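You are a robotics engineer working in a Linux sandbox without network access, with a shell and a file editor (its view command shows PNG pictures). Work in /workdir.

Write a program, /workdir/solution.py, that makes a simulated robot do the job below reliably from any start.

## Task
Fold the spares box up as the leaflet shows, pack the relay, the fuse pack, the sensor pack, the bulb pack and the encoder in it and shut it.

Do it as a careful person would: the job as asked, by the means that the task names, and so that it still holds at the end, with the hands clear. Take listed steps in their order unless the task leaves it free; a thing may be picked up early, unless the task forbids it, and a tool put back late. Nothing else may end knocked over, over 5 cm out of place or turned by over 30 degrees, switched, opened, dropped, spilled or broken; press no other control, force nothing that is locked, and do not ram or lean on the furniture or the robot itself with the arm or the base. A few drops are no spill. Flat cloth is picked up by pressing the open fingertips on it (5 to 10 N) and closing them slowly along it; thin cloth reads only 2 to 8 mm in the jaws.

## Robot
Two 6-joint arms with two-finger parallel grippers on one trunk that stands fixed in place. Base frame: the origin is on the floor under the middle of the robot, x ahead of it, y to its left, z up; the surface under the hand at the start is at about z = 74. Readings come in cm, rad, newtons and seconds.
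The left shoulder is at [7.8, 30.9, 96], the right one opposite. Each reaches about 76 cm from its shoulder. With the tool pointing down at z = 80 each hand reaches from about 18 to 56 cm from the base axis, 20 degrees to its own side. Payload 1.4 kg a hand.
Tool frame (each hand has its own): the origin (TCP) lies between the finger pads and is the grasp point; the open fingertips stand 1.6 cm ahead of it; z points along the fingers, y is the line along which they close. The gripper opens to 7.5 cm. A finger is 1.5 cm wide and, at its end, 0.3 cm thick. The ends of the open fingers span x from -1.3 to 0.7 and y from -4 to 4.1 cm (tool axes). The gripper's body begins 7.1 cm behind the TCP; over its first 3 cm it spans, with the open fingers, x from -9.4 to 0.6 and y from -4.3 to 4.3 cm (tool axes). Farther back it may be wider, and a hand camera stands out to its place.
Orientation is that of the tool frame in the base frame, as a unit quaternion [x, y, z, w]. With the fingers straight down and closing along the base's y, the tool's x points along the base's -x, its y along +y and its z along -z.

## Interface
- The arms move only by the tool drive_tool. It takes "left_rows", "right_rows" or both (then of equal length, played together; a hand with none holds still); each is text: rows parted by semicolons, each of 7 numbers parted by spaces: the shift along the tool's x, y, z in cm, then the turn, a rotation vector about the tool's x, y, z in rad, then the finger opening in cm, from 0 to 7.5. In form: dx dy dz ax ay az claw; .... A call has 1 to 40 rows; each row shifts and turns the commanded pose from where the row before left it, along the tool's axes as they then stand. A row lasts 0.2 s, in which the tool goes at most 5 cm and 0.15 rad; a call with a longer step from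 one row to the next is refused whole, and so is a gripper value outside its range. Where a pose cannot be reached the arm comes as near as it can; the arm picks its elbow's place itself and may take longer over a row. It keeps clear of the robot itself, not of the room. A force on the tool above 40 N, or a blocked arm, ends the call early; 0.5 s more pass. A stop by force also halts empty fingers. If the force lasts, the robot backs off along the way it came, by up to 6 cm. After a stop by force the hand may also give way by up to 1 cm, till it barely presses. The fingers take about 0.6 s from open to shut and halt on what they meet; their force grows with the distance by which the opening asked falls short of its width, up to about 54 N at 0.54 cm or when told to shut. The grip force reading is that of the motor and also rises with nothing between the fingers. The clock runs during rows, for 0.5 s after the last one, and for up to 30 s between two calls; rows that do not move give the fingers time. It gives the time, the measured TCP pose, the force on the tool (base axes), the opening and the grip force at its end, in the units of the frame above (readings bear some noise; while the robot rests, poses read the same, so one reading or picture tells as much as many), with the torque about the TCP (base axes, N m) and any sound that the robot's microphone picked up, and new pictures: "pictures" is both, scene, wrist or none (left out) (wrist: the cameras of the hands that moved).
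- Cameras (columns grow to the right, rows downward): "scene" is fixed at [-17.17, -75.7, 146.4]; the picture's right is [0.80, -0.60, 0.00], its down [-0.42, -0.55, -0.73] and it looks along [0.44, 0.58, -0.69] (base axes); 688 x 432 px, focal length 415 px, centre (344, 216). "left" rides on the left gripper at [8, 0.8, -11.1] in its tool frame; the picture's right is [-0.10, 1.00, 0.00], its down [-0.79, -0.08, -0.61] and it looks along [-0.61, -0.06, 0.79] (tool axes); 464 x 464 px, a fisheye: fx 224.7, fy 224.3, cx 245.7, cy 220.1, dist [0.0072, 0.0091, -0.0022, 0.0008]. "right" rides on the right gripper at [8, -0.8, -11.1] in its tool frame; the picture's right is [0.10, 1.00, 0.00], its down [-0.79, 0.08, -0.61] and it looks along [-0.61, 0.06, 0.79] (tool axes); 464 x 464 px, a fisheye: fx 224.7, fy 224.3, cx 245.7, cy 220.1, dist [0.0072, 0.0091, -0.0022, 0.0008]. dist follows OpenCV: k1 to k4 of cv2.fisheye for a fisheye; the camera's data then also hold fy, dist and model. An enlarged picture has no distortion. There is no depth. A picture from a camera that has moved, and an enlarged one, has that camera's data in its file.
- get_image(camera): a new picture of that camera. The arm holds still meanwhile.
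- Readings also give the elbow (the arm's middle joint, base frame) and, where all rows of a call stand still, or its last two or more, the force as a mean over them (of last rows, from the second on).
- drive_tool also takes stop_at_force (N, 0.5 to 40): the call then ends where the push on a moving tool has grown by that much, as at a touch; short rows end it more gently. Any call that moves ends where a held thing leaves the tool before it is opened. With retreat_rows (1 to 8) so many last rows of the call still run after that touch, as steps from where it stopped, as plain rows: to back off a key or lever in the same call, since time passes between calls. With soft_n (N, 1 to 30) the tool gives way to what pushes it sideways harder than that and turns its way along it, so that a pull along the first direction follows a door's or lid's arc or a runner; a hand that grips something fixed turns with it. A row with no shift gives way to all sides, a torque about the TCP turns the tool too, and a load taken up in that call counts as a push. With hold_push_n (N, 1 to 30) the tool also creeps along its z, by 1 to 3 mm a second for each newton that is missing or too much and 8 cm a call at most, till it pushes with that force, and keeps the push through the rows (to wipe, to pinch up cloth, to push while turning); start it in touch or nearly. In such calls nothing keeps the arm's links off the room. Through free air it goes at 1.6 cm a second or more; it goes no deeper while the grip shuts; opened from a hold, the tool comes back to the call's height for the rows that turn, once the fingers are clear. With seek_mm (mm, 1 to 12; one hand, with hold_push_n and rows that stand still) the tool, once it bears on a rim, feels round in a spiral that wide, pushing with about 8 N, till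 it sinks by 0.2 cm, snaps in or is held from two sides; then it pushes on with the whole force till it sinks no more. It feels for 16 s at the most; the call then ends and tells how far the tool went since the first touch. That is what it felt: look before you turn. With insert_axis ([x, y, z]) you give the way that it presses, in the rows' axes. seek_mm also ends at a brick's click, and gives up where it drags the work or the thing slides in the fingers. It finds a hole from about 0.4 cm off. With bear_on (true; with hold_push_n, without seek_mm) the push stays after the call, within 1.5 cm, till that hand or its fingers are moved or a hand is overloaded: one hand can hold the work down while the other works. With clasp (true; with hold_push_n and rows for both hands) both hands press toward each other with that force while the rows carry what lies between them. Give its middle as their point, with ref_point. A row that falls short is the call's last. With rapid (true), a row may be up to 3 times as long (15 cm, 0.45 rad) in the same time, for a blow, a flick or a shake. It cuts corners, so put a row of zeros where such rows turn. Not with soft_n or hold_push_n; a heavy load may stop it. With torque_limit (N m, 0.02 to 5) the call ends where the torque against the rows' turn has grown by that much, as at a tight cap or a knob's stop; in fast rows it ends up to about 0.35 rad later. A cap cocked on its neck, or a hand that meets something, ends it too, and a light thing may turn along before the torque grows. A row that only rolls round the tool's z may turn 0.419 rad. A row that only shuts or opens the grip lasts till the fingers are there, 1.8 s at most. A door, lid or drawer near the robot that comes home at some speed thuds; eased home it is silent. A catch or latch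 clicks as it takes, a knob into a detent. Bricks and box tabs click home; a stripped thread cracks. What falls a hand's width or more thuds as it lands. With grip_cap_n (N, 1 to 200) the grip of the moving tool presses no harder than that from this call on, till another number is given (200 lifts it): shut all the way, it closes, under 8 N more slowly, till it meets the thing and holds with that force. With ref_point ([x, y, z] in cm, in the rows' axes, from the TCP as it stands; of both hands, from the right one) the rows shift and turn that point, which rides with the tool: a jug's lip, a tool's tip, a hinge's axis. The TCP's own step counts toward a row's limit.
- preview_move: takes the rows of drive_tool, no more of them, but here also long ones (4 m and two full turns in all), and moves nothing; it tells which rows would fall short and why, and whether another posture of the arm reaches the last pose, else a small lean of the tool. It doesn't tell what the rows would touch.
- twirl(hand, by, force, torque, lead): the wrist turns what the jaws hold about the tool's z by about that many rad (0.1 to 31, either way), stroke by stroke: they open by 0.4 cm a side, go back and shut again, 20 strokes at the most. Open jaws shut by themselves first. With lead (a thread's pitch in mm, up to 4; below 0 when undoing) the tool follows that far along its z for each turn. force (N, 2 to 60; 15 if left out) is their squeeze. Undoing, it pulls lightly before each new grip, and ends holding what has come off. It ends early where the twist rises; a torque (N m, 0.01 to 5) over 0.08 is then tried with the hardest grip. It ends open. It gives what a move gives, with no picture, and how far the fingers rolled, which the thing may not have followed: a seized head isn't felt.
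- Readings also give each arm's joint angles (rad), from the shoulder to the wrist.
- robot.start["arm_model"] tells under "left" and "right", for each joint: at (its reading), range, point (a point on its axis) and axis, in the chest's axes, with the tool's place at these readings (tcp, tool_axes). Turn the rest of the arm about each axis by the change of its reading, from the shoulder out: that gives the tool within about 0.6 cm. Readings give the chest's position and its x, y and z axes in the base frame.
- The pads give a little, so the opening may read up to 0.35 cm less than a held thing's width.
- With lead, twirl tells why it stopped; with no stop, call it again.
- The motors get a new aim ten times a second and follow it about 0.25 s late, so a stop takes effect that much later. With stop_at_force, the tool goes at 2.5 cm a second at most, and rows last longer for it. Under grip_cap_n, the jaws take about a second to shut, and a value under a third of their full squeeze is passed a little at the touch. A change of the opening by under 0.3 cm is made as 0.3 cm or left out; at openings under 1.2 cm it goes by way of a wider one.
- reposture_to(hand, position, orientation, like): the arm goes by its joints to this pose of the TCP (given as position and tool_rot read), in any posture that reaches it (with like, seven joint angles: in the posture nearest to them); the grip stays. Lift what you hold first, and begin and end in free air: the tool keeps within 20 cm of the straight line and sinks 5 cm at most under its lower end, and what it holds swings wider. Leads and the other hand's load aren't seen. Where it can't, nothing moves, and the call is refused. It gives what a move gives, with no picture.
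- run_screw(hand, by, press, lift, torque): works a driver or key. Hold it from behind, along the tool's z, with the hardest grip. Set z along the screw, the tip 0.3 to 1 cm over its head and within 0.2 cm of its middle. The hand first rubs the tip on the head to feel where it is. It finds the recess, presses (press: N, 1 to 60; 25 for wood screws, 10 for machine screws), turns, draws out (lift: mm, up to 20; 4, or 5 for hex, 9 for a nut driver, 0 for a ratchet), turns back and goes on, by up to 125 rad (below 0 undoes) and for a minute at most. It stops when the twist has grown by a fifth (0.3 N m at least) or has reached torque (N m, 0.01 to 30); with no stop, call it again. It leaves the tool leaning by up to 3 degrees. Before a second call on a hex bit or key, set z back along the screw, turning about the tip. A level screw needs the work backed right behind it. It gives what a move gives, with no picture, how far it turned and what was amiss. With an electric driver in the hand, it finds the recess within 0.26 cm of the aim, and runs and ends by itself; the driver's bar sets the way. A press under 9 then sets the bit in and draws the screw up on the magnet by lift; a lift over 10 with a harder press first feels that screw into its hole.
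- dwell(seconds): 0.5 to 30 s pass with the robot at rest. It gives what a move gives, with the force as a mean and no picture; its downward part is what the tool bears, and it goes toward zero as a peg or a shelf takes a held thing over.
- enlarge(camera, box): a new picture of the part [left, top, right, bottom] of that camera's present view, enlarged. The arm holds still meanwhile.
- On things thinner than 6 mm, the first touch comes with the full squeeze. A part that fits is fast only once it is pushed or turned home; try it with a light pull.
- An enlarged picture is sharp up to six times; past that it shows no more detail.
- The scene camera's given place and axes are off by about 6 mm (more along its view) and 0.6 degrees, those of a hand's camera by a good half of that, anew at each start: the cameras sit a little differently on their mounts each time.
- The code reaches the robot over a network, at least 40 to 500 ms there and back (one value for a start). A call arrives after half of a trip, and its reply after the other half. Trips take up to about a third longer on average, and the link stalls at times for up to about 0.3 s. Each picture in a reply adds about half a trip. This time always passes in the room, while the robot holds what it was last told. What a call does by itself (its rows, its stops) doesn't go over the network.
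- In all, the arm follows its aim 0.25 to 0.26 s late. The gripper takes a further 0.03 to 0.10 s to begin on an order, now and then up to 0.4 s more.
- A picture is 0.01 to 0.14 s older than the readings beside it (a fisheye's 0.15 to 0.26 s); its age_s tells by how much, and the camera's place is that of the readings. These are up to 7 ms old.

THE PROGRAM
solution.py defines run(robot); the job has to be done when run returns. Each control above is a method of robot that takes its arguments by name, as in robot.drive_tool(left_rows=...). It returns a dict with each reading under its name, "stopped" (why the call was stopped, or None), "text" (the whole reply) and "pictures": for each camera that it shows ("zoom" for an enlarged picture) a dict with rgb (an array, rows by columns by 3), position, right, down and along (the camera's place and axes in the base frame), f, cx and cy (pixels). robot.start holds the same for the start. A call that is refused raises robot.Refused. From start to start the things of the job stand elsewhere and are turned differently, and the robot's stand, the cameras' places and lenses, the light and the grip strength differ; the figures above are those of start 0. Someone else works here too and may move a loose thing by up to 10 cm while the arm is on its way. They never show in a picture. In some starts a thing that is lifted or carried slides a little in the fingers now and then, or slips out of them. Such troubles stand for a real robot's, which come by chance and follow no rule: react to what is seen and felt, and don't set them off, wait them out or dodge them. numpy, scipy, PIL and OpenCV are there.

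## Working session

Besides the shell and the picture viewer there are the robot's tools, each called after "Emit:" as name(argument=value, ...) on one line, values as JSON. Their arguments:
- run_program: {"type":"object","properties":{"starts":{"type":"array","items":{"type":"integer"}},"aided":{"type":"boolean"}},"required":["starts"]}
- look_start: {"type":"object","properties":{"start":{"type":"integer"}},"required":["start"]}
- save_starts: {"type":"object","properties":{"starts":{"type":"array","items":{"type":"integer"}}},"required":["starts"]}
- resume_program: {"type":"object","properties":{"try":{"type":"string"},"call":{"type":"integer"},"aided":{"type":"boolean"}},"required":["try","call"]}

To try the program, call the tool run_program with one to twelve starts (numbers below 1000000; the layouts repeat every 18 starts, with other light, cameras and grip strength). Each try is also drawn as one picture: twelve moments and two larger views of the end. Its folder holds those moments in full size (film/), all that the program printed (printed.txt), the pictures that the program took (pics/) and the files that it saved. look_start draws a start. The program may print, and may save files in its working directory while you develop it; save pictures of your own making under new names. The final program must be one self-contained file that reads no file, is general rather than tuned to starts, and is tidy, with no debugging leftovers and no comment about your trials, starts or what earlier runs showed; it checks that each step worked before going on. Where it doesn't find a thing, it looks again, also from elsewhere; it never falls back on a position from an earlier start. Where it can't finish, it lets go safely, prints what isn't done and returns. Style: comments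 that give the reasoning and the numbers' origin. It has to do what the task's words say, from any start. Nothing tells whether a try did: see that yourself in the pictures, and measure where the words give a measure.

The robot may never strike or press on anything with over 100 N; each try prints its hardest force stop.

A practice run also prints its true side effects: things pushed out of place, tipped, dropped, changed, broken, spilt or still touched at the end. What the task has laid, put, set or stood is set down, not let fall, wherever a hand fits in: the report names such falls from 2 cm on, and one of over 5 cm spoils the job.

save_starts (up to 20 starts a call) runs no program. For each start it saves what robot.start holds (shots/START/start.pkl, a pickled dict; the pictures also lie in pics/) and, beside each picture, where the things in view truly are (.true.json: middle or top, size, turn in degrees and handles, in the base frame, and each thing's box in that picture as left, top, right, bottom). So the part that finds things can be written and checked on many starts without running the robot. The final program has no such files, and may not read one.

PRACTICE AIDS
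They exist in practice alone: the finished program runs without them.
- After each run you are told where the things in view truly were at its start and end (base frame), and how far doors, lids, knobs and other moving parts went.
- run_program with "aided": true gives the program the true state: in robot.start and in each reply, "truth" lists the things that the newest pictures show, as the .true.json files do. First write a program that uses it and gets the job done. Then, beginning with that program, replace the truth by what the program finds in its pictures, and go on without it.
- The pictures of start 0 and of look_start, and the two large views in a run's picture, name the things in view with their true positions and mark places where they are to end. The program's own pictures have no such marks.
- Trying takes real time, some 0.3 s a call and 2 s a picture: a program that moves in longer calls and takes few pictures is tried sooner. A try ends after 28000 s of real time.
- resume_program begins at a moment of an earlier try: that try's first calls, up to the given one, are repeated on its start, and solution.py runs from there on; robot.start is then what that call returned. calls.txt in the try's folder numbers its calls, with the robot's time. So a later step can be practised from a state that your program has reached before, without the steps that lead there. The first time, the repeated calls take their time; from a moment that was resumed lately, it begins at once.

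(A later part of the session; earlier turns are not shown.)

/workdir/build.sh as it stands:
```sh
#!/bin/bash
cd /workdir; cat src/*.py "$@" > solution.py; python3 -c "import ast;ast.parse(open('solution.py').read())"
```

```bash
cd /workdir; sed -n 1,400p src/j_job.py
```

```text
# ---------------------------------------------------------------------------------------------------- the job
# A crease that has been bent to some angle springs back to 55 % of what that angle exceeds 14 degrees by, or to 64 %
# if it was held there this long (s). So a wall has to go to about 150 degrees to stand upright by itself.
SETTING = 10
EARS = ["left back ear", "right back ear", "left front ear", "right front ear"]


class Job:
    def __init__(self, robot):
        self.hands = Hands(robot)
        self.planner = Planner(self.hands)
        self.packed = {}                   # the items in the box, by name, with their poses in its frame
        self.tried = (None,)               # the key of the way that was chosen last

    @property
    def box(self):
        return self.hands.box

    def until(self, done, step, review, tries=6):
        """Repeats a step till it is done. When it fails, the hands draw back, `review` looks how things stand, and the
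        way that failed counts as dearer from then on."""
        while not done():
            try:
                step()
            except Failed as failure:
                print("   FAILED", failure)  # dbg
                tries -= 1
                if not tries:
                    raise
                self.planner.spurned.append(self.tried)
                self.hands.withdraw()
                review()

    # ------------------------------------------------------------------------------------------------ looking
    def look(self, h, ranges={}, slack=1.5, rival=None, sure=True):
        """Corrects the box's place, and the angles of the named creases within their ranges, from the hand's picture;
        or takes the angles of `rival`, if they fit better. Returns the view if the box's edges agree with the result
        and, if it has to be `sure`, with no other."""
        view = self.hands.picture(h)

        def fit(box, free, slack):
            box = search(view, box, slack, free)
            # Creases that were never touched are flat; the others, and the ears of a standing wall, may have given a little.
            touched = abs(box.angles) + np.isin(NAMES, EARS) * box.angles[PARENT] > 1
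            fine, points, bad = refine(view, box, .1, np.where(np.isin(NAMES, ",".join(free).split(",")), 20, np.where(touched, 2, .01)))
            good = len(points[0]) if points else 0
            # Brown print on a leaflet passes for card by its colour, so the edges count too, each like 20 pixels.
            return view.agreement(box, True) + 20 * (good - 3 * bad), good - bad, fine, free

        for slack, least in ((slack, 25), (10, 50)):       # somebody may have moved the box by 10 cm
            fits = [fit(self.box, ranges, slack)] + ([fit(self.box.bent(rival), {}, slack)] if rival else [])
            _, support, box, free = max(fits, key=lambda result: result[0])
            if support > least:
                if sure and not decided(view, box, free):
                    return None
                self.hands.box = box
                return view
        return None

    def inspect(self, ranges={}, rival=None, eye=(0, 2, 27)):
        """Looks at the box from a viewpoint near `eye`, and from others if that shows nothing for sure."""
        used, points = [], apply(self.box.base, [(x, y, 3) for x in (-11, 11) for y in (-11, 0, 14)])
        for names, ends in ranges.items():                 # the panels in question count most, wherever they may stand
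            name = names.split(",")[-1]
            corners = np.insert(OUTLINE[NAMES.index(name)], 2, 0, 1)
            points = np.vstack([points] + [self.box.bent(dict.fromkeys(names.split(","), a)).point(name, corners) for a in ends])
        for sure in (True, True, False, False):
            h = self.hands.vantage(points, apply(self.box.base, eye), used)
            view = h and self.look(h, ranges, 3, rival, sure)
            if view:
                return self.notice(view)
            used += [self.hands.arm[h].camera(self.hands.joints(h))[:3, 3]] if h else []
            if not sure:
                ranges = {**{n: (40, 93) for n in SIDES if 40 < self.box[n] and self.box["front"] < 80}, **ranges}
        raise Failed("the box can't be made out")

    def sight(self, views, item, reach=np.inf, least=1.3, anywhere=False):
        """Corrects the item's place if the views show it within `reach` of where it was. Only at first may it be among
        what the map takes for things that have to stay."""
        room, others = self.hands.room, [other.cloud() for other in self.hands.loose if other is not item]
        others += [apply(self.box.base, other.cloud()) for other in self.packed.values()]
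        wanted = lambda p: (norm(p - item.T[:3, 3]) < reach and lookup(room.inland, p) > -1 and (anywhere or lookup(room.to_things, p) > 0)
                            and all(norm((p - cloud.mean(0))[:2]) > 2.5 for cloud in others))
        T = find_item(views, item.name, self.box, others, wanted, least)
        if T is not None:                  # of the headings that look alike, the one nearest to the old one is kept
            change = wrapped(2 * (heading(T) - heading(item.T))) / 2 * (item.name != "encoder")
            item.T = pose(turn(Z, heading(item.T) + change), T[:3, 3])
        return T is not None

    def notice(self, view):
        """Keeps track of loose items that happen to be in plain sight, since somebody may move them."""
        for item in self.hands.loose:
            before = item.T
            if norm(before[:3, 3] - view.T[:3, 3]) < 45 and self.sight([view], item, 12, 1.45):
                if norm(item.T[:3, 3] - before[:3, 3]) < 2 or np.isfinite(self.box.hit(view.T[:3, 3], unit(item.T[None, :3, 3] - view.T[:3, 3]))).any():
                    item.T = before

    def seek(self, item, anywhere=False):
        """Looks for an item from over its last place, and then all over the table. Returns the views."""
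        hands, last, views = self.hands, item.T[:3, 3], []
        places = GRID[10::36, 10::36].reshape(-1, 3)
        places = places[lookup(hands.room.inland, places) > 3]
        for place in [last, last, *places[np.argsort(norm(places - last))]]:
            h = hands.vantage(place + 7 * np.array([X, -X, Y, -Y]), place + 26 * Z, [view.T[:3, 3] for view in views])
            views += [hands.picture(h)] if h else []
            if h and self.sight(views[-1:], item, least=1.3 if anywhere or item.name == "encoder" else 1.1, anywhere=anywhere):
                return views
        # One that has fallen may stand on its edge and fit its outline poorly; then it is where most pictures put it.
        if not anywhere and self.sight(views, item, least=1.05):
            return views
        raise Failed("the %s is not in sight" % item.name)

    def take_stock(self):
        hands = self.hands
        views = survey(hands)
        for name in SIZES:
            item = Item(name, pose(p=apply(self.box.base, -20 * Y)))
            if not self.sight(views, item, anywhere=True):
                views += self.seek(item, anywhere=True)
            hands.loose.append(item)
        hands.room = Room(views, self.box, hands.loose)

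    # ------------------------------------------------------------------------------------------------ getting there
    def plan(self, ways, holders=list):
        """A way for the step and one to hold the box for it. If there is no good one as things lie, the box is first
        drawn to a better place, and items that are in the way are carried off."""
        hands, planner = self.hands, self.planner
        for draws in range(4):
            choices = ways(), holders()
            # The balls that wrap the hand are a little generous, so once the box has been moved a tight way will do.
            here = first_of(planner.choose(*choices, self.box.base[None], litter=hands.litter(), spare=spare) for spare in (.3, -.1)[:1 + draws])
            # A way with upright hands, well inside their reach, costs about 3, and so does such a holder.
            safe = here and planner.footing(self.box.base) > planner.FOOTING
            if draws == 3 or safe and here.cost < 4.5 + 3 * bool(here.holder):
                break
            # The box won't get to a new place exactly, so that has to leave more room; more still if it has missed one.
            stuck = np.vstack([NOTHING] + [item.cloud() for item in hands.loose if item.stuck])
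            bases, effort, grip = planner.places(stuck)
            there = first_of(planner.choose(*choices, bases, effort, stuck, lambda place: not place or grip(place), spare)
                             for spare in ((.7,) if here else (1.2, .7, .3, 0)[not draws:]))
            if not there or safe and here.cost < there.cost + 1:
                break
            goal, drawer = bases[there.place], grip(there.place) if there.place else None
            print("  plan: here %s there %.1f" % (here and round(here.cost, 1), there.cost), there.way.key)  # dbg
            self.clear([(w, goal) for w in (there.way, there.holder, drawer) if w] + [(drawer, self.box.base)] * bool(drawer),
                       planner.sweep(goal) if drawer else NOTHING)
            if drawer:
                self.draw(drawer, goal)
        if not here:
            raise Failed("the hands can't get to the box")
        self.tried = here.way.key
        print(here.way.key, here.holder and here.holder.key, "cost %.1f" % here.cost)  # dbg
        return here.way, here.holder

    def hover(self, way, base, claw=None, alone=False):
        """Takes the hand to the first pose of its way. Tells whether that was far."""
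        hands, h = self.hands, way.hand
        goal, claw = hands.arm[h].solve(base @ way.poses[0]), way.openings[0] if claw is None else claw
        far = norm(goal - hands.joints(h))
        if far > .05 or abs(claw - hands.claw[h]) > .1:
            hands.travel(h, goal, claw, alone, **{} if hands.carrier else {"grip_cap_n": 200})
        return far > .45

    def approach(self, way, second=None):
        """Brings the hand over its work, and the other hand over the `second` way's, and makes sure by a look that
        the box is still where these ways fit."""
        hands, ways = self.hands, [way, second] if second else [way]
        for again in (False, True):
            if not second:
                hands.park(OTHER[way.hand])
            far = [self.hover(w, self.box.base, alone=w is second) for w in ways]
            if again or not any(far):
                return
            before, view = self.box.base, self.look(way.hand) or second and self.look(second.hand)
            self.notice(view) if view else self.inspect()
            if any(np.isinf(self.planner.costs([w], self.box.base[None], 0)) or self.planner.gap(w, self.box.base, hands.litter()) < -.8 for w in ways):
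                raise Failed("the box or an item has been moved")
            if view and norm(self.box.base[:3, 3] - before[:3, 3]) < 1.5:
                return

    def bear(self, h, T, point, force, aside=np.zeros(3)):
        """Sets the hand down on the card before it pushes: the aim for a push lies well to one side of the spot.
        Returns the force that it bears with."""
        # The force is reckoned from the motors, so friction and a fast ramp can take it to the robot's limit of 40 N.
        for share in (1, .8, .65):
            push = np.outer([0, 0, .3, 1], aside) - np.outer([2, 2, .6 * force, force], share * Z)
            if not self.hands.follow(h, [T] * 4, push=(push, point), step=1.2):
                return share * force
        raise Failed("the %s hand can't bear on the card" % h)

    def grasp(self, way):
        """Comes down astride a wall and shuts on it."""
        self.hands.settle(way.hand, self.box.base @ way.poses[1])
        self.hands.follow(way.hand, self.box.base @ blend(way.poses[1], way.poses[2], [.3, .6, 1, 1]), [3.5, 2, 0, 0], still=2)
        if not .1 < self.hands.opening(way.hand) < (1.5 if way.name == "front" else .7):
            raise Failed("the %s is not between the fingers" % way.name)

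    def let_go(self, way):
        hands, base = self.hands, self.box.base
        if isinstance(way, Hold):
            hands.follow(way.hand, base @ way.poses[[2, 2, 2]], [0, 0, 1.5], step=2.5)
        # On its way up, the arm stays a centimetre or two under its aim.
        hands.follow(way.hand, base @ [way.poses[1], raised(way.poses[0], 1)], way.openings[1::-1], step=3)

    def draw(self, way, goal):
        """Draws the box to `goal` by one of its walls, held 0.4 cm high so that the hand can't press it on the table."""
        hands, h, self.tried = self.hands, way.hand, way.key
        print("draw", way.key, goal[:2, 3], "%.0f" % heading(goal))  # dbg
        before = self.box.base
        self.approach(way)
        base = self.box.base
        if norm(base[:3, 3] - before[:3, 3]) > 2 or cdist(hands.litter()[:, :2], self.planner.sweep(goal)[len(FACE):, :2]).min(initial=9) < .3:
            raise Failed("the box or an item has been moved")
        self.grasp(way)
        if not hands.follow(h, raised(blend(base, goal, np.linspace(0, 1, 7)) @ way.poses[2], .4), step=1.5):
            hands.settle(h, goal @ way.poses[2])
        hands.box = Box(hands.pose(h) @ inv(way.poses[2]), self.box.angles).flat()
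        self.let_go(way)
        self.look(h, slack=3) or self.inspect()

    def both(self, ways, holders):
        """Plans a step for two hands, brings them to their places, and holds the box down with one of them."""
        hands = self.hands
        way, holder = self.plan(ways, holders)
        if holder is None:
            self.approach(way)
            return way, holder
        self.approach(holder, way)
        if isinstance(holder, Hold):
            self.grasp(holder)
            holder.force = self.bear(holder.hand, self.box.base @ holder.poses[2], TIP, holder.force)
        else:
            # On the narrow top of the front wall, a push toward the lid keeps the fingers from sliding off outward.
            high = holder.stands[0, 2] > 1
            hands.settle(holder.hand, self.box.base @ raised(holder.poses[1], 1), within=.15 if high else .4)
            self.bear(holder.hand, self.box.base @ raised(holder.poses[1], -.2), holder.point, holder.force, 2.5 * high * self.box.base[:3, 1])
            print("     holder at", apply(inv(self.box.base) @ hands.pose(holder.hand), holder.point))  # dbg
        self.look(way.hand)
        return way, holder

    def shove(self, way, first, last, stride, most, tries=4):
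        """Pushes along the way's path against a crease. The arm yields by about 1 cm for every 2 N, so it goes by
        strides, and after each the push is corrected, by `most` N at most, for what the fingertip is off. Returns the
        angle that the tip has got to."""
        hands, h, base = self.hands, way.hand, self.box.base
        tips = apply(base @ way.path, way.points)
        goal, reached, forward, aside = first, first, 0.0, np.zeros(3)
        for _ in range(3 * (last - first) // stride + tries):
            part = np.r_[goal + 3:min(reached + stride, last):3, max(goal, min(reached + stride, last))]
            goal, ahead = part[-1], rotate(base, way.ahead[part])
            push = rotate(base, way.pushes[part]) + forward * ahead + aside
            if hands.follow(h, base @ way.path[part], way.claws[part], (push, way.points[part]), step=1.5):
                raise Failed("the %s hand was stopped at the %s" % (h, way.name))
            tip = apply(hands.pose(h), way.points[goal])
            reached = max(reached, norm(tips[:goal + 1] - tip).argmin())
            lag, off = (tips[goal] - tip) @ ahead[-1], tips[reached] - tip
            off -= off @ ahead[-1] * ahead[-1]
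            forward, aside = np.clip(forward + 1.2 * lag, -5, most), np.clip(aside + off, -4, 4)
            print("    goal %.0f at %.0f lag %.1f off" % (way.angles[goal], way.angles[reached], lag), (tip - tips[goal]) @ base[:3, :3], "fw %.1f op %.1f g%.0f" % (forward, hands.opening(h), hands.now[h + "_gripper_force"]))  # dbg
            if goal == last and lag < .3:
                break
        return way.angles[reached]

    def get_under(self, way):
        """Gets a fingertip under a panel's raised edge."""
        h, base = way.hand, self.box.base
        self.hands.settle(h, base @ raised(way.poses[1], .7), within=.25)
        self.hands.follow(h, base @ way.poses[1], still=1)
        self.hands.follow(h, base @ way.path[0], way.claws[0], (rotate(base, way.pushes[0]), way.points[0]), step=1.5, still=1)
        if way.name == "front": self.tell(way, "under")  # dbg

    def push_up(self, way, first, last):
        """Pushes a wall up by the panel beyond it, along this part of the way's path."""
        base, rise = self.box.base, np.r_[first:last:3, last]
        if self.hands.follow(way.hand, base @ way.path[rise], way.claws[rise], (rotate(base, way.pushes[rise]), TIP), step=1.5):
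            raise Failed("the %s hand was stopped at the %s wall" % (way.hand, way.name))
        self.tell(way, "up")  # dbg

    # ------------------------------------------------------------------------------------------------ walls and ears
    def pin(self, way, force, tilt, opening, claw=None, on=-1, **options):
        """Tilts and closes the hand while its inner finger pins the card where it is. The push bears on the point
        `on`, from -1 at the inner finger to 1 at the outer one."""
        tilt, opening = np.broadcast_arrays(np.atleast_1d(tilt), opening)
        # With both tips down the push is shared; it passes to the inner one as the outer one rises.
        point = way.finger(opening, np.interp(tilt, [-2, 3], [-.6, -1]) + on + 1)
        return self.hands.follow(way.hand, self.box.base @ way.at(tilt, opening, -way.inset, -.4), opening if claw is None else claw,
                                 (-force * Z, point), step=1.2, **options)

    def lift(self, way, force):
        """A flap that lies too flat to get behind is taken up by friction: the outer pad presses on its edge with 12 N,
        and the hand tilts and closes so that the pad follows the edge's arc."""
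        hands, length, angle = self.hands, way.length, way.angle
        touch = way.inset + length * cos(angle)
        for force in force * np.array([.92, .8, .7]):      # the pad's first touch jolts the force toward the robot's limit
            if not (self.pin(way, force, way.level, touch + .1, still=1) or self.pin(way, force, way.level, touch, touch - 1, still=3, grip_cap_n=12)):
                break
        self.tell(way, "edge %.2f" % touch)  # dbg
        inset = np.clip(hands.opening(way.hand) + .1 - length * cos(angle), way.inset - .6, way.inset + .6)
        a = np.arange(angle + 4, 80, 4)
        x, z, up = length * cos(a) + inset, length * sin(a) - CARD / 2, length * sin(angle) - CARD / 2
        opening = np.sqrt(x * x + z * z - up * up)
        tilt = atan(z, x) - atan(up, opening)
        return self.pin(way, force, tilt[tilt < way.tilt], opening[tilt < way.tilt], opening[tilt < way.tilt] - .9)

    def hook(self, way, force, last):
        """The outer finger closes on a raised flap till it stands, then climbs its back and bends it over to `last`."""
        a, level = np.linspace(80, last, 10), np.arange(OPEN, way.inset + .9, -.5)
        r = np.interp(a, [80, 130], [1, min(way.length - 1.3, (way.inset * sin(way.tilt) - .1) / sin(140 - way.tilt))])
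        x, z = r * cos(a) + CARD * sin(a) + way.inset, r * sin(a) - CARD * cos(a) - CARD / 2
        tilt, opening = np.minimum(np.r_[0 * level, atan(z, x)], way.tilt), np.r_[level, np.maximum(np.hypot(x, z), 1.3)]
        return self.pin(way, force, tilt, opening, on=np.interp(np.r_[0 * level, a], [135, 165], [-1, -.55]), grip_cap_n=15, still=1)

    def fold(self, goals, stations=(-5, -2.5, 0, 2.5, 5), tilts=(49, 42, 35, 28)):
        """Folds flaps up, pass by pass. `goals` has for each the angle that it is to stay at, and the one that it is
        bent to. A flap that falls short again and again is bent farther each time, and in the end may stay a little lower."""
        hands, short, least = self.hands, Counter(), {name: goal[0] for name, goal in goals.items()}
        creases = {name: "top,inner" if name == "top" else name for name in goals}
        todo = lambda: [n for n in goals if self.box[creases[n]] < least[n]]
        ranges = lambda name: {creases[name]: (0, 30 if name == "top" else 95)}
        review = lambda name: self.inspect(ranges(name), eye=(0, 20 * ("flap" in goals), 27))

        def once():
            way, _ = self.plan(lambda: [way for n in todo() for way in combinations(
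                Fold, self.box, name=[n], station=[s * (.6 if "wing" in n else 1) for s in stations], tilt=tilts, **Astride.CHOICES)])
            h, hooks, (enough, last) = way.hand, way.angle >= way.HOOKS, goals[way.name]
            self.approach(way)
            hands.settle(h, self.box.base @ way.at(-2, OPEN, -way.inset, 1), within=.15)
            force = self.bear(h, self.box.base @ way.at(way.level, OPEN, -way.inset, -.4), way.finger(OPEN, -.6), way.force)
            stopped = self.hook(way, force, last + 4 * min(short[way.name], 2)) if hooks else self.lift(way, force)
            if stopped:
                hands.play(h, hands.aim[h], OPEN, still=2)
            else:
                self.tell(way, "bent")  # dbg
                hands.wait(SETTING if hooks or way.name == "top" else 3)
            # The hand opens with a light hold on the card, and rises straight off it so as not to drag it along.
            along = rotate(inv(self.box.base @ way.frame), hands.pose(h)[:3, 2])
            tilt = atan(along[0], -along[2])
            if not stopped:
                self.pin(way, 10, tilt, np.linspace(hands.opening(h), OPEN, 4)[1:])
            away = [*way.at([tilt, tilt, tilt, tilt / 2], OPEN, -way.inset, [.15, 1.5, 3, 7]), way.poses[-1] if hooks else way.at(-2, OPEN, -way.inset, 7)]
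            hands.follow(h, self.box.base @ away, OPEN)
            self.look(h, ranges(way.name), 3) or review(way.name)
            short[way.name] += enough - 14 < way.angle
            least[way.name] = enough - 2 * np.clip(short[way.name] - 1, 0, 3)
            if way.name not in todo():
                least[way.name] = enough - 6       # from now on only a knock counts, not the scatter of the pictures
            elif self.box[way.creases] < way.angle + 2:
                raise Failed("the %s does not stay up" % way.name)

        # Work on one flap may knock another down, so they are all looked at again at the end.
        for names in ([], goals if len(goals) > 1 else []):
            for name in names:
                review(name)
            self.until(lambda: not todo(), once, lambda: review(self.tried[1] if self.tried[0] == "Fold" else todo()[0]), 12)

    def pins(self, spots, force):
        return combinations(Press, self.hands.arm, self.box.base, force, spot=spots, **Press.CHOICES)

    def fold_ears(self):
        hands, todo = self.hands, lambda: [n for n in EARS if self.box[n] < 73]
        # The box is pinned by its base, or by a panel that still lies flat.
        spots = [(x, y, CARD / 2) for x in (-4, 0, 4) for y in (-4, 0, 4)] + [(0, y, CARD / 2) for y in (-10.5, 10.5, 17)]

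        def once():
            way, holder = self.both(lambda: combinations(Poke, self.box, name=todo(), **Poke.CHOICES), lambda: self.pins(spots, 18))
            h, base, back = way.hand, self.box.base, np.flatnonzero(way.angles >= 63)[::-3]
            hands.settle(h, base @ way.path[0])
            self.shove(way, 0, len(way.path) - 1, 12, 8)
            hands.wait(SETTING)
            hands.follow(h, base @ way.path[back], push=(rotate(base, way.pushes[back]) * np.linspace(.6, 0, len(back))[:, None], END), step=2)
            hands.follow(h, base @ way.poses[-1])
            self.let_go(holder)
            hands.box = self.box.bent({way.name: 82})
            self.inspect({way.name: (0, 95), NAMES[PARENT[NAMES.index(way.name)]]: (60, 93)})
            if way.name in todo():
                raise Failed("the %s does not stay in" % way.name)

        self.until(lambda: not todo(), once, lambda: self.inspect({n: (0, 95) for n in todo()}), 8)

    # ------------------------------------------------------------------------------------------------ the front
    def straighten(self, name):
        """A crease's friction holds a side, an ear or a wing anywhere within some 7 degrees; a pinch takes it to the right end."""
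        ways = (self.planner.grips([name]) if name in SIDES else
                combinations(Pinch, name=[name], station=[4, 5], **Astride.CHOICES) if name in EARS else
                combinations(Nudge, self.box, name=[name], station=[-2, 0, 2], **Astride.CHOICES))
        found = self.planner.choose(ways, [], self.box.base[None], litter=self.hands.litter())
        if found:
            print("straighten", found.way.key)  # dbg
            self.approach(found.way)
            self.grasp(found.way)
            self.hands.follow(found.way.hand, self.box.base @ found.way.poses[-1], step=1.5, still=1)
            self.let_go(found.way)
            self.hands.box = self.box.bent({name: min(self.box[name] + 4, 89)})

    def rock(self, way):
        """The tabs meet the base 20 degrees early. Tilted outward, the inner pad draws the wall up and over. Upright
        again, so that it does not jam, a light grip then slides to the wall's foot and drags the tabs into their slots."""
        hands, h, base = self.hands, way.hand, self.box.base
```

```bash
cd /workdir; sed -n 401,750p src/j_job.py
```

```text
        def squeeze(tilt, height, down, grip):
            hands.follow(h, base @ way.at(tilt, 0, -.34, height), 0, (3 * base[:3, 1] - down * Z, TIP), step=2, still=3, grip_cap_n=grip)
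            self.tell(way, "squeeze %d %.1f %d %d" % (tilt, height, down, grip))  # dbg
            if hands.opening(h) < .3:
                raise Failed("the front wall is not between the fingers")

        for stage in ((-8, 1.6, 0, 200), (0, 1.6, 0, 200), (0, .5, 20, 10), (0, .5, 20, 6), (0, .5, 14, 40), (8, .5, 14, 40)):
            if hands.clicks < 2:
                squeeze(*stage)
        squeeze(0, .8, 0, 20)
        hands.follow(h, hands.pose(h), 5, still=3)
        hands.follow(h, raised(hands.pose(h), 9), grip_cap_n=200)

    def roll(self):
        """The front ears stop the front wall at upright only if a side wall stands true, so the other hand grips one.
        But an ear that stands out a little over the flat wall would lock it by friction. So till the wall is 18 degrees
        short of upright, that hand leans its side out, which lifts the ear's tip to where the wall can push it in."""
        hands = self.hands
        tilts = [-50] if self.box["front"] < 20 else [-50, -42, -34]       # only a flat hand gets under a low edge
        choices = (lambda: combinations(Roll, self.box, station=[-2, 0, 2], tilt=tilts, **Astride.CHOICES),
                   lambda: self.planner.grips(force=18.0, sway=11))
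        self.plan(*choices)
        # The inner wall would come down on an ear that stands farther in than the wall's top is wide.
        for name in [n for n in SIDES if self.box[n] < 82] + [n for n in EARS[2:] if self.box[n] > 94]:
            self.straighten(name)
        way, holder = self.both(*choices)
        hands.clicks, steep = 0, max(way.bent - 6, 0)
        hands.follow(holder.hand, self.box.base @ holder.poses[3], push=(-holder.force * Z, TIP), step=1.2)
        self.tell(holder, "swayed")  # dbg
        self.get_under(way)
        self.push_up(way, 0, steep)
        hands.follow(holder.hand, self.box.base @ holder.poses[2], push=(-holder.force * Z, TIP), step=1.2)
        self.tell(holder, "righted")  # dbg
        self.push_up(way, steep, way.bent)
        if apply(inv(self.box.base) @ hands.pose(way.hand), way.points[way.bent])[1] < apply(way.path, way.points)[way.bent, 1] - 1.6:
            raise Failed("the front wall does not come up")
        if self.shove(way, way.bent, len(way.path) - 7, 7, 12) < 145:
            raise Failed("the inner wall does not go down")
        self.rock(way)
        self.let_go(holder)

    def seat(self):
        """Presses on the rolled wall's top till its tabs click home."""
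        hands = self.hands
        way, _ = self.both(lambda: combinations(Seat, hand=HANDS, station=[-4, 0, 4], sign=[1, -1], lean=[-20, 0, 20]), list)
        hands.settle(way.hand, self.box.base @ raised(way.poses[1], 1), within=.2)
        for force in (8, 16, 24):
            if hands.clicks < 2:
                hands.follow(way.hand, [self.box.base @ raised(way.poses[1], -.3)] * 2, push=(-force * Z, TIP), step=1.2)
        self.let_go(way)

    def close_front(self):
        hands, presses = self.hands, []
        rolled = dict.fromkeys(FRONT[:3] + SIDES + EARS[2:], 90)
        review = lambda: self.inspect({"front": (0, 72), "top,inner": (0, 66)}, rolled, (0, -8, 26))

        def once():
            if self.box["front"] < 80:
                if self.box["front"] + self.box["top,inner"] < 19:     # a slight bend lets a finger under the strip's edge
                    self.fold({"top": (23, 0)}, (-1, 0, 1), (49, 42))
                self.roll()
            elif len(presses) % 2 == 0:
                way, _ = self.both(lambda: combinations(Hold, name=["front"], station=[-2, 0, 2], force=[18.0], **Astride.CHOICES), list)
                presses.append(way)
                self.grasp(way)
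                self.rock(way)
            else:
                presses.append(self.seat())
                self.planner.spurned.append(self.tried)
            review()
            if self.box["front"] < 80:
                raise Failed("the front wall springs open")

        self.until(lambda: self.box["front"] >= 80 and (hands.clicks >= 2 or len(presses) > 5), once, review, 8)

    # ------------------------------------------------------------------------------------------------ the items
    def carry(self, item, way, turned, goal, boxed=False):
        """Takes the item up and sets it down at `goal`, which moves along with the box if `boxed`."""
        hands, h, self.tried = self.hands, way.hand, way.key
        print("carry", item.name, way.key, item.T[:2, 3], "->", goal[:2, 3])  # dbg
        before = item.T
        hands.park(OTHER[h])
        self.hover(way, before @ turned)
        if not self.sight([hands.picture(h)], item, 13, 1.1):
            self.seek(item)
            hands.park(OTHER[h])
        source = item.T @ turned
        print("   seen off by", (inv(before) @ item.T)[:2, 3], "%.0f" % heading(inv(before) @ item.T), hands.robot.item(item))  # dbg
        if np.isinf(self.planner.costs([way], source[None], -3)) or self.planner.gap(way, source, hands.litter(item), self.box) < -.5:
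            raise Failed("the %s has been moved" % item.name)
        if norm(hands.pose(h)[:3, 3] - (source @ way.poses[0])[:3, 3]) > 2.5:
            self.hover(way, source)
        hands.settle(h, source @ way.poses[1])
        hands.follow(h, source @ way.poses[2], push=(-Z, TIP), step=1.5)
        if apply(hands.pose(h), TIP)[2] > apply(source @ way.poses[2], TIP)[2] + 1:
            raise Failed("a finger has landed on the %s" % item.name)
        hands.play(h, hands.aim[h], 0, still=1, grip_cap_n=20)
        width = hands.opening(h)
        print("   width %.2f" % width, "tip", apply(inv(source) @ hands.pose(h), TIP))  # dbg
        hands.loose.remove(item)
        hands.carrier = h
        try:
            held = lambda: hands.opening(h) > 1.2
            if held():
                hands.follow(h, source @ way.poses[[1, 0]], step=2.5)
            if held():
                self.hover(way, goal, 0)
            if held() and boxed:
                slot = inv(self.box.base) @ goal
                self.look(h)
                goal = self.box.base @ slot
            if held():
                hands.settle(h, goal @ way.poses[1], within=.3)
                hands.follow(h, raised(goal @ way.poses[2], -.1), push=(-2 * Z, TIP), step=1.5)
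            if not held():
                raise Failed("the %s is not in the fingers" % item.name)
            if apply(hands.pose(h), TIP)[2] > apply(goal @ way.poses[2], TIP)[2] + 1.5:
                raise Failed("the %s has met something on its way down" % item.name)
            hands.play(h, hands.aim[h], hands.opening(h) + 1.1, still=2)
            hands.carrier = None
        finally:
            under = hands.pose(h) @ inv(way.poses[2])
            item.T = pose(turn(Z, heading(under)), [*under[:2, 3], TABLE])
            hands.loose.append(item)
        hands.follow(h, goal @ way.poses[[1, 0]], step=2.5)
        hands.play(h, hands.aim[h], OPEN, grip_cap_n=200)
        # In the box, a wall or another item may hide it; there it can only lie where the fingers have let it go.
        if not self.sight([hands.picture(h)], item, 4, 1.1) and not boxed:
            self.seek(item)
        print("   put off by", (inv(goal) @ item.T)[:2, 3], hands.robot.item(item))  # dbg

    def rake(self, item):
        hands = self.hands
        cloud = np.vstack([self.box.cloud(), hands.litter(item)])
        # It goes 9 cm, best toward x = 42, the middle of the hands' reach, and to where there is room round it.
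        shifts = 9 * turn(Z, np.arange(0, 360, 20.0))[:, 0]
        path = apply(item.T, shifts * np.array([.5, 1])[:, None, None])
        room = np.minimum(hands.room.gap(path), cKDTree(cloud).query(path)[0]) - item.size[0] / 2
        worth = np.minimum(room[1], 5) - abs(path[1, :, 0] - 42)
        ways = [way for k in np.argsort(-worth) if room[:, k].min() > 1
                for way in self.planner.ranked(combinations(Rake, hands.arm, item, shifts[k], **Rake.CHOICES), item.T, 2)[:40]]
        # The balls that wrap the hand are a little generous, so a tight way is better than none.
        way = next((way for least in (.6, 0, -.6) for way in ways if self.planner.gap(way, item.T, hands.litter(item), self.box) > least), None)
        if way is None:
            raise Failed("the %s is out of reach" % item.name)
        h, self.tried, before = way.hand, way.key, item.T
        print("rake", item.name, way.key, item.T[:2, 3])  # dbg
        hands.park(OTHER[h])
        self.hover(way, item.T)
        self.sight([hands.picture(h)], item, 13, 1.1)
        if norm(item.T[:3, 3] - before[:3, 3]) > 3:
            raise Failed("the %s has been moved" % item.name)
        before = item.T
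        print("   ", hands.robot.item(item))  # dbg
        hands.settle(h, before @ raised(way.poses[1], 1.2))
        self.bear(h, before @ way.poses[1], way.point, way.force)
        hands.follow(h, before @ blend(way.poses[1], way.poses[2], [.25, .5, .75, 1]), push=(-way.force * Z, way.point), step=1)
        hands.follow(h, before @ way.poses[2:], step=2)
        item.T = before @ pose(p=way.shift)
        self.sight([hands.picture(h)], item, 13, 1.1) or self.seek(item)
        print("   ", hands.robot.item(item))  # dbg
        if norm(item.T[:3, 3] - before[:3, 3]) < 2:
            raise Failed("the %s does not come along" % item.name)

    def clear(self, uses, ground):
        """Carries items off that lie on this ground, or in the way of the hands in these uses (way, place of the box)."""
        balls = [self.hands.arm[way.hand].balls(self.hands.arm[way.hand].solve(base @ way.poses), way.openings) for way, base in uses]
        centres = np.vstack([ground] + [c.reshape(-1, 3) for c, _ in balls])
        radii = np.concatenate([np.ones(len(ground))] + [np.tile(r, len(c)) for c, r in balls])
        zone = centres[centres[:, 2] - radii < TABLE + 4]
        movable, moving = [item for item in self.hands.loose if not item.stuck], []
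        todo = lambda: [item for item in movable if (cdist(item.cloud(), centres) - radii).min() < 1]

        def once():
            for item in todo():
                found = self.planner.transfer(item, *self.planner.spots(item, zone))
                if found:
                    moving.append(item)
                    return self.carry(item, *found)
            moving.append(todo()[0])
            moving[-1].stuck = True
            self.rake(moving[-1])
            moving[-1].stuck = False

        self.until(lambda: not todo() or len(moving) > 8, once, lambda: self.seek(moving[-1]) if moving else None, 3)

    def slots(self, item):
        """The free ones of six places in the box, as poses in its frame. Items lie lengthwise from its front to its
        back, clear of where the lid's flap (y below -6.2) and its wings come down."""
        poses = pose(turn(Z, [[90], [-90]]), [(x, y, CARD / 2) for x in (-5, 0, 5) for y in (item.size[0] / 2 - 5.7, 6.9 - item.size[0] / 2)]).reshape(-1, 4, 4)
        taken = np.vstack([other.cloud() for other in self.packed.values()] + [apply(inv(self.box.base), self.hands.litter(item))])
        return poses[[cdist(apply(T, item.points)[:, :2], taken[:, :2]).min(initial=9) > .8 for T in poses]]

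    def inside(self, item):
        return (abs(apply(inv(self.box.base), item.cloud())[:, :2] - (0, .7)) < (9.3, 7.7)).all()

    def stow(self, item):
        item.T = inv(self.box.base) @ item.T
        self.hands.loose.remove(item)
        self.packed[item.name] = item

    def pack(self):
        hands, planner, moving, lost = self.hands, self.planner, [], []

        def review():
            self.inspect()
            try:
                self.seek(moving[-1])
            except Failed:                 # it may have fallen behind another item, so those go first
                lost.append(moving[-1])

        def once():
            moving.append(hands.loose[0])
            if len(moving) > 25:
                raise Failed("the %s does not get into the box" % moving[-1].name)
            for item in sorted(hands.loose, key=lambda item: (lost.count(item), -item.size[0])):
                found = planner.transfer(item, self.box.base @ self.slots(item), boxed=True)
                if found:
                    moving[-1] = item
                    self.carry(item, *found, boxed=True)
                    if not self.inside(item):
                        raise Failed("the %s does not lie in the box" % item.name)
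                    return self.stow(item)
                if self.inside(item):          # it has slipped into the box, to where no grip fits
                    return self.stow(item)
            # No grip suits both an item and the box: the item goes by way of a place where one does, or is raked to one.
            item = moving[-1]
            found = planner.by_way(item, self.box.base @ self.slots(item))
            self.carry(item, *found) if found else self.rake(item)

        self.until(lambda: not hands.loose, once, review, 10)

    # ------------------------------------------------------------------------------------------------ the lid
    def edge(self):
        """Where the middle of the lid's front edge is, in the box's frame."""
        return apply(inv(self.box.base), self.box.point("lid", PIVOT[NAMES.index("flap")]))

    def raise_lid(self):
        """Leaves the lid's edge high enough for a finger to get under it, with the hand clear of the table."""
        hands, review = self.hands, lambda: self.inspect({"back": (0, 45)}, eye=(14, 10, 26))

        def once():
            way, holder = self.both(lambda: combinations(Raise, self.box, name=["flap", "right wing", "left wing"], station=[-2, 0, 2], **Astride.CHOICES),
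                                    lambda: self.planner.grips(force=16.0, height=2.9, stations=(-4, -2)))
            h, base = way.hand, self.box.base
            self.grasp(way)
            self.shove(way, 0, len(way.path) - 1, 12, 8)
            hands.wait(SETTING)
            hands.follow(h, base @ way.rest, step=1.5)
            self.let_go(holder)
            here = hands.pose(h)
            hands.follow(h, [here, here, here @ pose(p=-7 * Z)], [3, 5, 5], step=2)
            hands.box = self.box.bent({"back": 22})
            review()
            if self.edge()[2] < 4.8:
                raise Failed("the lid does not stay up")

        self.until(lambda: self.edge()[2] >= 4.8, once, review)

    def shutting(self):
        """The ways to shut the lid, and to hold the box for that by the top of its front wall."""
        ways = lambda: combinations(Shut, self.box, station=[-2.5, 0, 2.5], tilt=[-42, -34, -26], **Astride.CHOICES)
        return ways, lambda: self.pins([(x, -7.82, 4.85) for x in (-2.5, 0, 2.5)], 10) if ways()[0].shared else []

    def tuck(self, way):
        """Once it bears on the front wall, the flap won't slide. So the inner finger pushes it in while it hangs free,
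        and the outer one then lowers the lid; if that sinks past its landing, the flap is behind the wall."""
        hands, h, base = self.hands, way.hand, self.box.base
        for opening in (4, 3.6, 3.2):
            openings = np.linspace(OPEN, opening, 3)
            hands.follow(h, base @ [way.tuck(way.NEAR, claw) for claw in openings], openings, step=1, still=2, grip_cap_n=12)
            self.tell(way, "pushed %.1f" % opening)  # dbg
            hands.follow(h, base @ way.tuck(way.LANDS + 6, opening), opening, (-3 * Z, way.finger(opening, 1)), step=1, still=2)
            self.tell(way, "lowered")  # dbg
            if apply(inv(base) @ hands.pose(h), way.finger(hands.opening(h), 1))[2] < way.tips[np.searchsorted(way.angles, way.LANDS), 2] - .05:
                opening = max(hands.opening(h) + 1.2, 5.2)
                return hands.follow(h, base @ way.tuck(way.LANDS + 3, opening), opening, (-3 * Z, way.finger(opening, 1)), step=1)
            hands.follow(h, base @ [way.tuck(way.LANDS - 3, 5.5), way.tuck(way.NEAR - 3, OPEN)], [5.5, OPEN], step=1, still=2)
        raise Failed("the lid's flap does not go in")

    def press_home(self, way):
        """Presses the lid down, and forward, since the push on its flap has leant the back wall out."""
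        hands, h, base = self.hands, way.hand, self.box.base
        for lid, down, forward in ((84, 2, 0), (90, 2, 0), (90, 7, 2), (90, 12, 3)):
            hands.follow(h, base @ way.path[np.searchsorted(way.angles, lid)], OPEN, (-down * Z - forward * base[:3, 1], way.finger(OPEN, 1)), step=1, still=1)
            self.tell(way, "pressed %d" % down)  # dbg
        hands.wait(SETTING)
        hands.follow(h, base @ [raised(way.path[-1], up) for up in (0, 2, 8)], step=1.5, grip_cap_n=200)

    def shut(self):
        hands, shut = self.hands, lambda: self.edge()[1] < -6 and self.edge()[2] < 5.9
        review, strays = lambda: self.inspect({"back": (10, 92), "lid": (0, 92)}, {"back": 90, "lid": 90}, (15, -6, 24)), []
        tucked = lambda: self.box["back,lid"] > 90 + Shut.LANDS + 3

        def once():
            while strays:
                self.straighten(strays.pop())
            way, holder = self.both(*self.shutting())
            h, (alone, near), ajar = way.hand, np.searchsorted(way.angles, [way.ALONE, way.NEAR]), tucked()
            if holder:
                self.get_under(way)
                self.push_up(way, 0, way.bent)
                strays[:] = SIDES + ["right wing", "left wing"]            # what can stop the lid on its way down
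                if self.shove(way, way.bent, alone, 12, 4, tries=0) < way.ALONE - 5:
                    raise Failed("the lid's wings do not go in")
                hands.box = self.box.bent({"back": 90, "lid": way.ALONE, EARS[0]: 90, EARS[1]: 90})
                self.let_go(holder)
                hands.follow(holder.hand, self.box.base @ holder.poses[0] @ pose(p=-6 * Z), step=3)
                hands.travel(holder.hand, PARKED[holder.hand], alone=True)
                self.look(h, {"lid": (35, 65)}, 2)
            else:
                hands.settle(h, self.box.base @ way.path[0])
            self.shove(way, alone if holder else 0, near, 6, 3, tries=1)
            if not ajar:
                hands.box = self.box.bent({"back": 90, "lid": way.NEAR})
            for _ in range(2):
                self.look(h, {"lid": (40, 90)}, 1)
                if self.box["back,lid"] < 90 + way.NEAR - 12:
                    raise Failed("the lid does not go down")
                hands.settle(h, self.box.base @ way.tuck(way.NEAR, OPEN), within=.2)
            self.tell(way, "tilted")  # dbg
            strays.clear()
            if not (ajar and tucked()):
                self.tuck(way)
            self.press_home(way)
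            hands.box = self.box.bent({"back": 90, "lid": 90})
            review()
            if not shut():
                raise Failed("the lid does not stay shut")

        self.until(shut, once, review)

    def steps(self):
        """The leaflet's steps in their order, with the packing before the last."""
        return [("finding the blank and the items", self.take_stock),
                ("folding the sides up", lambda: self.fold(dict.fromkeys(SIDES, (80, 149)))),
                ("turning the ears in", self.fold_ears),
                ("raising the front wall and locking it over the ears", self.close_front),
                # Under 85 degrees a wing catches on its side's top. The flap is left lower, to rub on the front wall and hold the lid.
                ("folding the lid's wings and flap up", lambda: self.fold({"right wing": (87, 155), "left wing": (87, 155), "flap": (72, 137)})),
                ("raising the lid", self.raise_lid),
                # With the box already where the lid can be shut, it need not be drawn about full.
                ("packing the items", lambda: (self.plan(*self.shutting()), self.pack())),
                ("shutting the lid", self.shut)]
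```

```bash
sleep 45; cat /tmp/dry.out
```

```text
(no output)
```

```bash
sleep 100; cat /tmp/dry.out; cd /workdir; ls runs/054_start24 | grep ck_; ls runs/054_start33 | grep ck_
```

```text
054_start33 ok t=1322 maxcpu 16 draws 6 carries 9 rakes 1 fails 0 room 0
054_start24 ok t=1300 maxcpu 19 draws 8 carries 7 rakes 0 fails 0 room 0
053_start4 ok t=1313 maxcpu 7 draws 8 carries 9 rakes 0 fails 0 room 0
ck_144_s2.pkl
ck_277_s3.pkl
ck_40_s1.pkl
ck_39_s1.pkl
```

```bash
cd /workdir; grep -vE "look\[|goal |^\s+\[" /tmp/dry/054_start33/log.txt | head -60 | cut -c1-200; ./build.sh dev3/hooks4.py; cat /tmp/dry.out
```

```text
relay [17.4 -9.7] [18.0, -9.4, 75.1]
fuse pack [32.59 -3.73] [32.8, -2.8, 74.9]
sensor pack [41.7  -0.72] [42.1, 0.5, 75.1]
bulb pack [20.78  5.52] [20.8, 6.1, 75.0]
encoder [31.86  3.19] [32.0, 4.5, 75.2]
box [ 29.33 -27.37] 151.07545183790197
===== folding the sides up
('Fold', 'left side', -5, 49, 'right', -1, 0) None cost 2.2
('Fold', 'left side', 0, 42, 'right', -1, -15) None cost 1.9
  plan: here None there 3.9 ('Fold', 'right side', -5, 42, 'right', 1, 0)
carry fuse pack ('Carry', 'right', 0, 0, 3) [32.59 -3.73] -> [ 52. -52.]
   seen off by [0. 0.] 0 at [32.6 -3.7] -32 true None
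   width 3.00 tip [0.32 0.06 0.43]
   put off by [-0.01  0.06] at [ 51.9 -52. ] 45 true None
carry sensor pack ('Carry', 'right', 0, 0, 3) [41.7  -0.72] -> [ 44. -58.]
   seen off by [0. 0.] -0 at [41.7 -0.7] 64 true None
   width 3.00 tip [ 0.36 -0.03  0.44]
   put off by [0.   0.06] at [ 44. -58.] 45 true None
draw ('Hold', 'left side', 'right', 3, -1, 0, 0.0, 2.2, np.int64(0), 0) [ 35. -25.] 145
('Fold', 'right side', -5, 42, 'right', 1, 0) None cost 2.0
('Fold', 'right side', -2.5, 42, 'right', 1, 0) None cost 1.4
CK s2 204s
   cpu 9
===== turning the ears in
('Poke', 'left back ear', 'right', 0, 0.33, 1) ('Press', (4, -4, 0.15), 'left', 15, 0, -90) cost 5.1
     holder at [ 4.   -4.   -0.04]
('Poke', 'left front ear', 'right', 0, 1, 0.35) ('Press', (4, -4, 0.15), 'left', 42, 0, 45) cost 7.3
     holder at [ 4.   -4.   -0.05]
  plan: here None there 5.2 ('Poke', 'right front ear', 'left', 150, 0, 1)
carry encoder ('Carry', 'right', 0, 0, 3) [31.86  3.19] -> [ 52. -42.]
   seen off by [0. 0.] 0 at [31.9  3.2] 0 true None
   width 3.80 tip [0.36 0.   0.44]
   put off by [0.03 0.06] at [ 51.9 -42. ] 90 true None
draw ('Hold', 'right side', 'right', -3, 1, 0, 0.0, 2.2, np.int64(0), 0) [ 41.  -12.5] 152
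('Poke', 'right front ear', 'left', 150, 0, 1) ('Press', (-4, 4, 0.15), 'right', 0, 0, 45) cost 3.5
     holder at [-3.95  4.04 -0.06]
('Poke', 'right back ear', 'right', -60, 0, 0.35) ('Press', (4, -4, 0.15), 'left', 15, -32, 0) cost 6.5
     holder at [ 4.   -4.   -0.04]
CK s3 482s
   cpu 15
===== raising the front wall and locking it over the ears
  plan: here None there 4.5 ('Fold', 'top', 1, 49, 'left', 1, -15)
draw ('Hold', 'right side', 'right', -3, 1, 0, 0.0, 2.2, np.int64(0), 0) [ 33.5 -12.5] 145
('Fold', 'top', 1, 49, 'left', 1, -15) None cost 3.7
  plan: here None there 5.1 ('Roll', 0, -50, 'left', 1, -30)
draw ('Hold', 'left side', 'right', 3, -1, 0, 0.0, 2.2, np.int64(0), 0) [ 32.  -22.5] 145
('Roll', 0, -50, 'left', 1, -30) ('Hold', 'left side', 'right', 3, -1, 36, 18.0, 2.2, np.int64(0), 11) cost 4.0
straighten ('Hold', 'right side', 'right', 0, 1, 12, 0.0, 2.2, np.int64(0), 0)
straighten ('Hold', 'left side', 'right', 3, -1, 0, 0.0, 2.2, np.int64(0), 0)
('Roll', 0, -50, 'left', 1, -30) ('Hold', 'left side', 'right', 3, -1, 36, 18.0, 2.2, np.int64(0), 11) cost 4.0
('Hold', 'front', 2, 18.0, 'right', 1, 0) None cost 0.8
('Seat', 'right', 4, 1, 0) None cost 1.0
CK s4 705s
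   cpu 6
===== folding the lid's wings and flap up
  plan: here None there 2.4 ('Fold', 'flap', 0, 49, 'right', -1, 0)
draw ('Hold', 'left side', 'right', -3, -1, 0, 0.0, 2.2, np.int64(4), 0) [ 33.5 -20. ] 173
      CPU 16
('Fold', 'flap', 0, 49, 'right', -1, 0) None cost 1.5
('Fold', 'flap', 0, 42, 'right', -1, 0) None cost 1.0
054_start33 ok t=1322 maxcpu 16 draws 6 carries 9 rakes 1 fails 0 room 0
054_start24 ok t=1300 maxcpu 19 draws 8 carries 7 rakes 0 fails 0 room 0
053_start4 ok t=1313 maxcpu 7 draws 8 carries 9 rakes 0 fails 0 room 0
```

Emit:
resume_program(try="054_start24", call=277, aided=true)

```text
start 24: the program ran to its end; ended at 1207 s after 116 calls; force stops 0; side effects: none; picture: runs/055_start24/film.png
truly, at the start (base frame, cm): spares box middle [41.3, -9.2, 74.1], turned -175.0 degrees; relay middle [25.2, 11.2, 75.1], turned -124.0 degrees; spares box inside top [41.3, -9.4, 74.3], turned -175.0 degrees; fuse pack middle [32.4, 21.8, 74.9], turned -107.0 degrees; sensor pack middle [41.8, 17.6, 75.1], turned -118.0 degrees; bulb pack middle [64.5, 19.7, 75.0], turned 35.0 degrees; encoder middle [33.7, 14.4, 75.2], turned -2.0 degrees; spares box right side middle [29.3, -10.2, 74.1], turned to 0.0 degrees (shut 90.0, open 0.0); spares box right front ear middle [28.4, 0.5, 74.1], turned to -0.0 degrees (shut 90.0, open 0.0); spares box right back ear middle [30.2, -20.7, 74.1], turned to 0.0 degrees (shut 90.0, open 0.0); processor fan middle [30.1, 31.0, 74.7], turned -90.0 degrees; processor middle [41.1, 28.2, 76.0], turned -90.0 degrees; spares box inner wall middle [40.0, 6.7, 74.1], turned to 0.0 degrees (shut 90.0, open 0.0); spares box front wall middle [40.4, 1.3, 74.1], turned to -0.0 degrees (shut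 90.0, open 0.0); spares box wall top middle [40.2, 4.1, 74.1], turned to -0.0 degrees (shut 90.0, open 0.0); spares box back wall middle [42.2, -19.8, 74.1], turned to -0.0 degrees (shut 90.0, open 0.0)
truly, at the end (base frame, cm): spares box middle [37.2, -8.9, 74.1], turned -168.0 degrees; relay middle [52.0, 18.8, 75.1], turned 90.0 degrees; spares box inside top [37.2, -9.0, 74.3], turned -168.0 degrees; fuse pack middle [25.6, 24.5, 74.9], turned -90.0 degrees; sensor pack middle [41.8, 17.6, 75.1], turned -118.0 degrees; bulb pack middle [64.5, 19.7, 75.0], turned 35.0 degrees; encoder middle [26.4, 13.7, 75.2], turned 13.0 degrees; heat sink middle [30.1, 42.0, 75.5], turned -90.0 degrees; red memory module middle [40.4, 39.2, 76.4], turned -90.0 degrees; red memory module middle [44.4, 39.2, 76.4], turned -90.0 degrees; processor fan middle [30.1, 31.0, 74.7], turned -90.0 degrees; yellow power module middle [48.4, 39.2, 76.6], turned 0.0 degrees; processor middle [41.1, 28.2, 76.0], turned -90.0 degrees; blue graphics card middle [52.4, 39.2, 77.7], turned 180.0 degrees; parts holder middle [46.6, 36.0, 75.3], turned -90.0 degrees; coin cell middle [47.1, 28.2, 76.0], turned -90.0 degrees
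truly, parts that move: spares box right side turns from 90 (shut) to 0 (open) degrees: 0 at the start, 0 to 134.5 on the way, 80.4 at the end; spares box right front ear turns from 90 (shut) to 0 (open) degrees: -0 at the start, -0.6 to 146.8 on the way, 88 at the end; spares box right back ear turns from 90 (shut) to 0 (open) degrees: 0 at the start, -0.6 to 158.7 on the way, 94.2 at the end; spares box inner wall turns from 90 (shut) to 0 (open) degrees: 0 at the start, 0 to 58.5 on the way, 30 at the end; spares box front wall turns from 90 (shut) to 0 (open) degrees: -0 at the start, -0.8 to 4.6 on the way, 1.4 at the end; spares box wall top turns from 90 (shut) to 0 (open) degrees: -0 at the start, -0.1 to 99.3 on the way, 53.5 at the end; spares box back wall turns from 90 (shut) to 0 (open) degrees: -0 at the start, -1.5 to 0.5 on the way, 0.1 at the end; spares box left back ear turns from 90 (shut) to 0 (open) degrees: 0 at the start, -9.8 to 150.2 on the way, 89 at the end
FAILED Failed("the hands can't get to the box")
```

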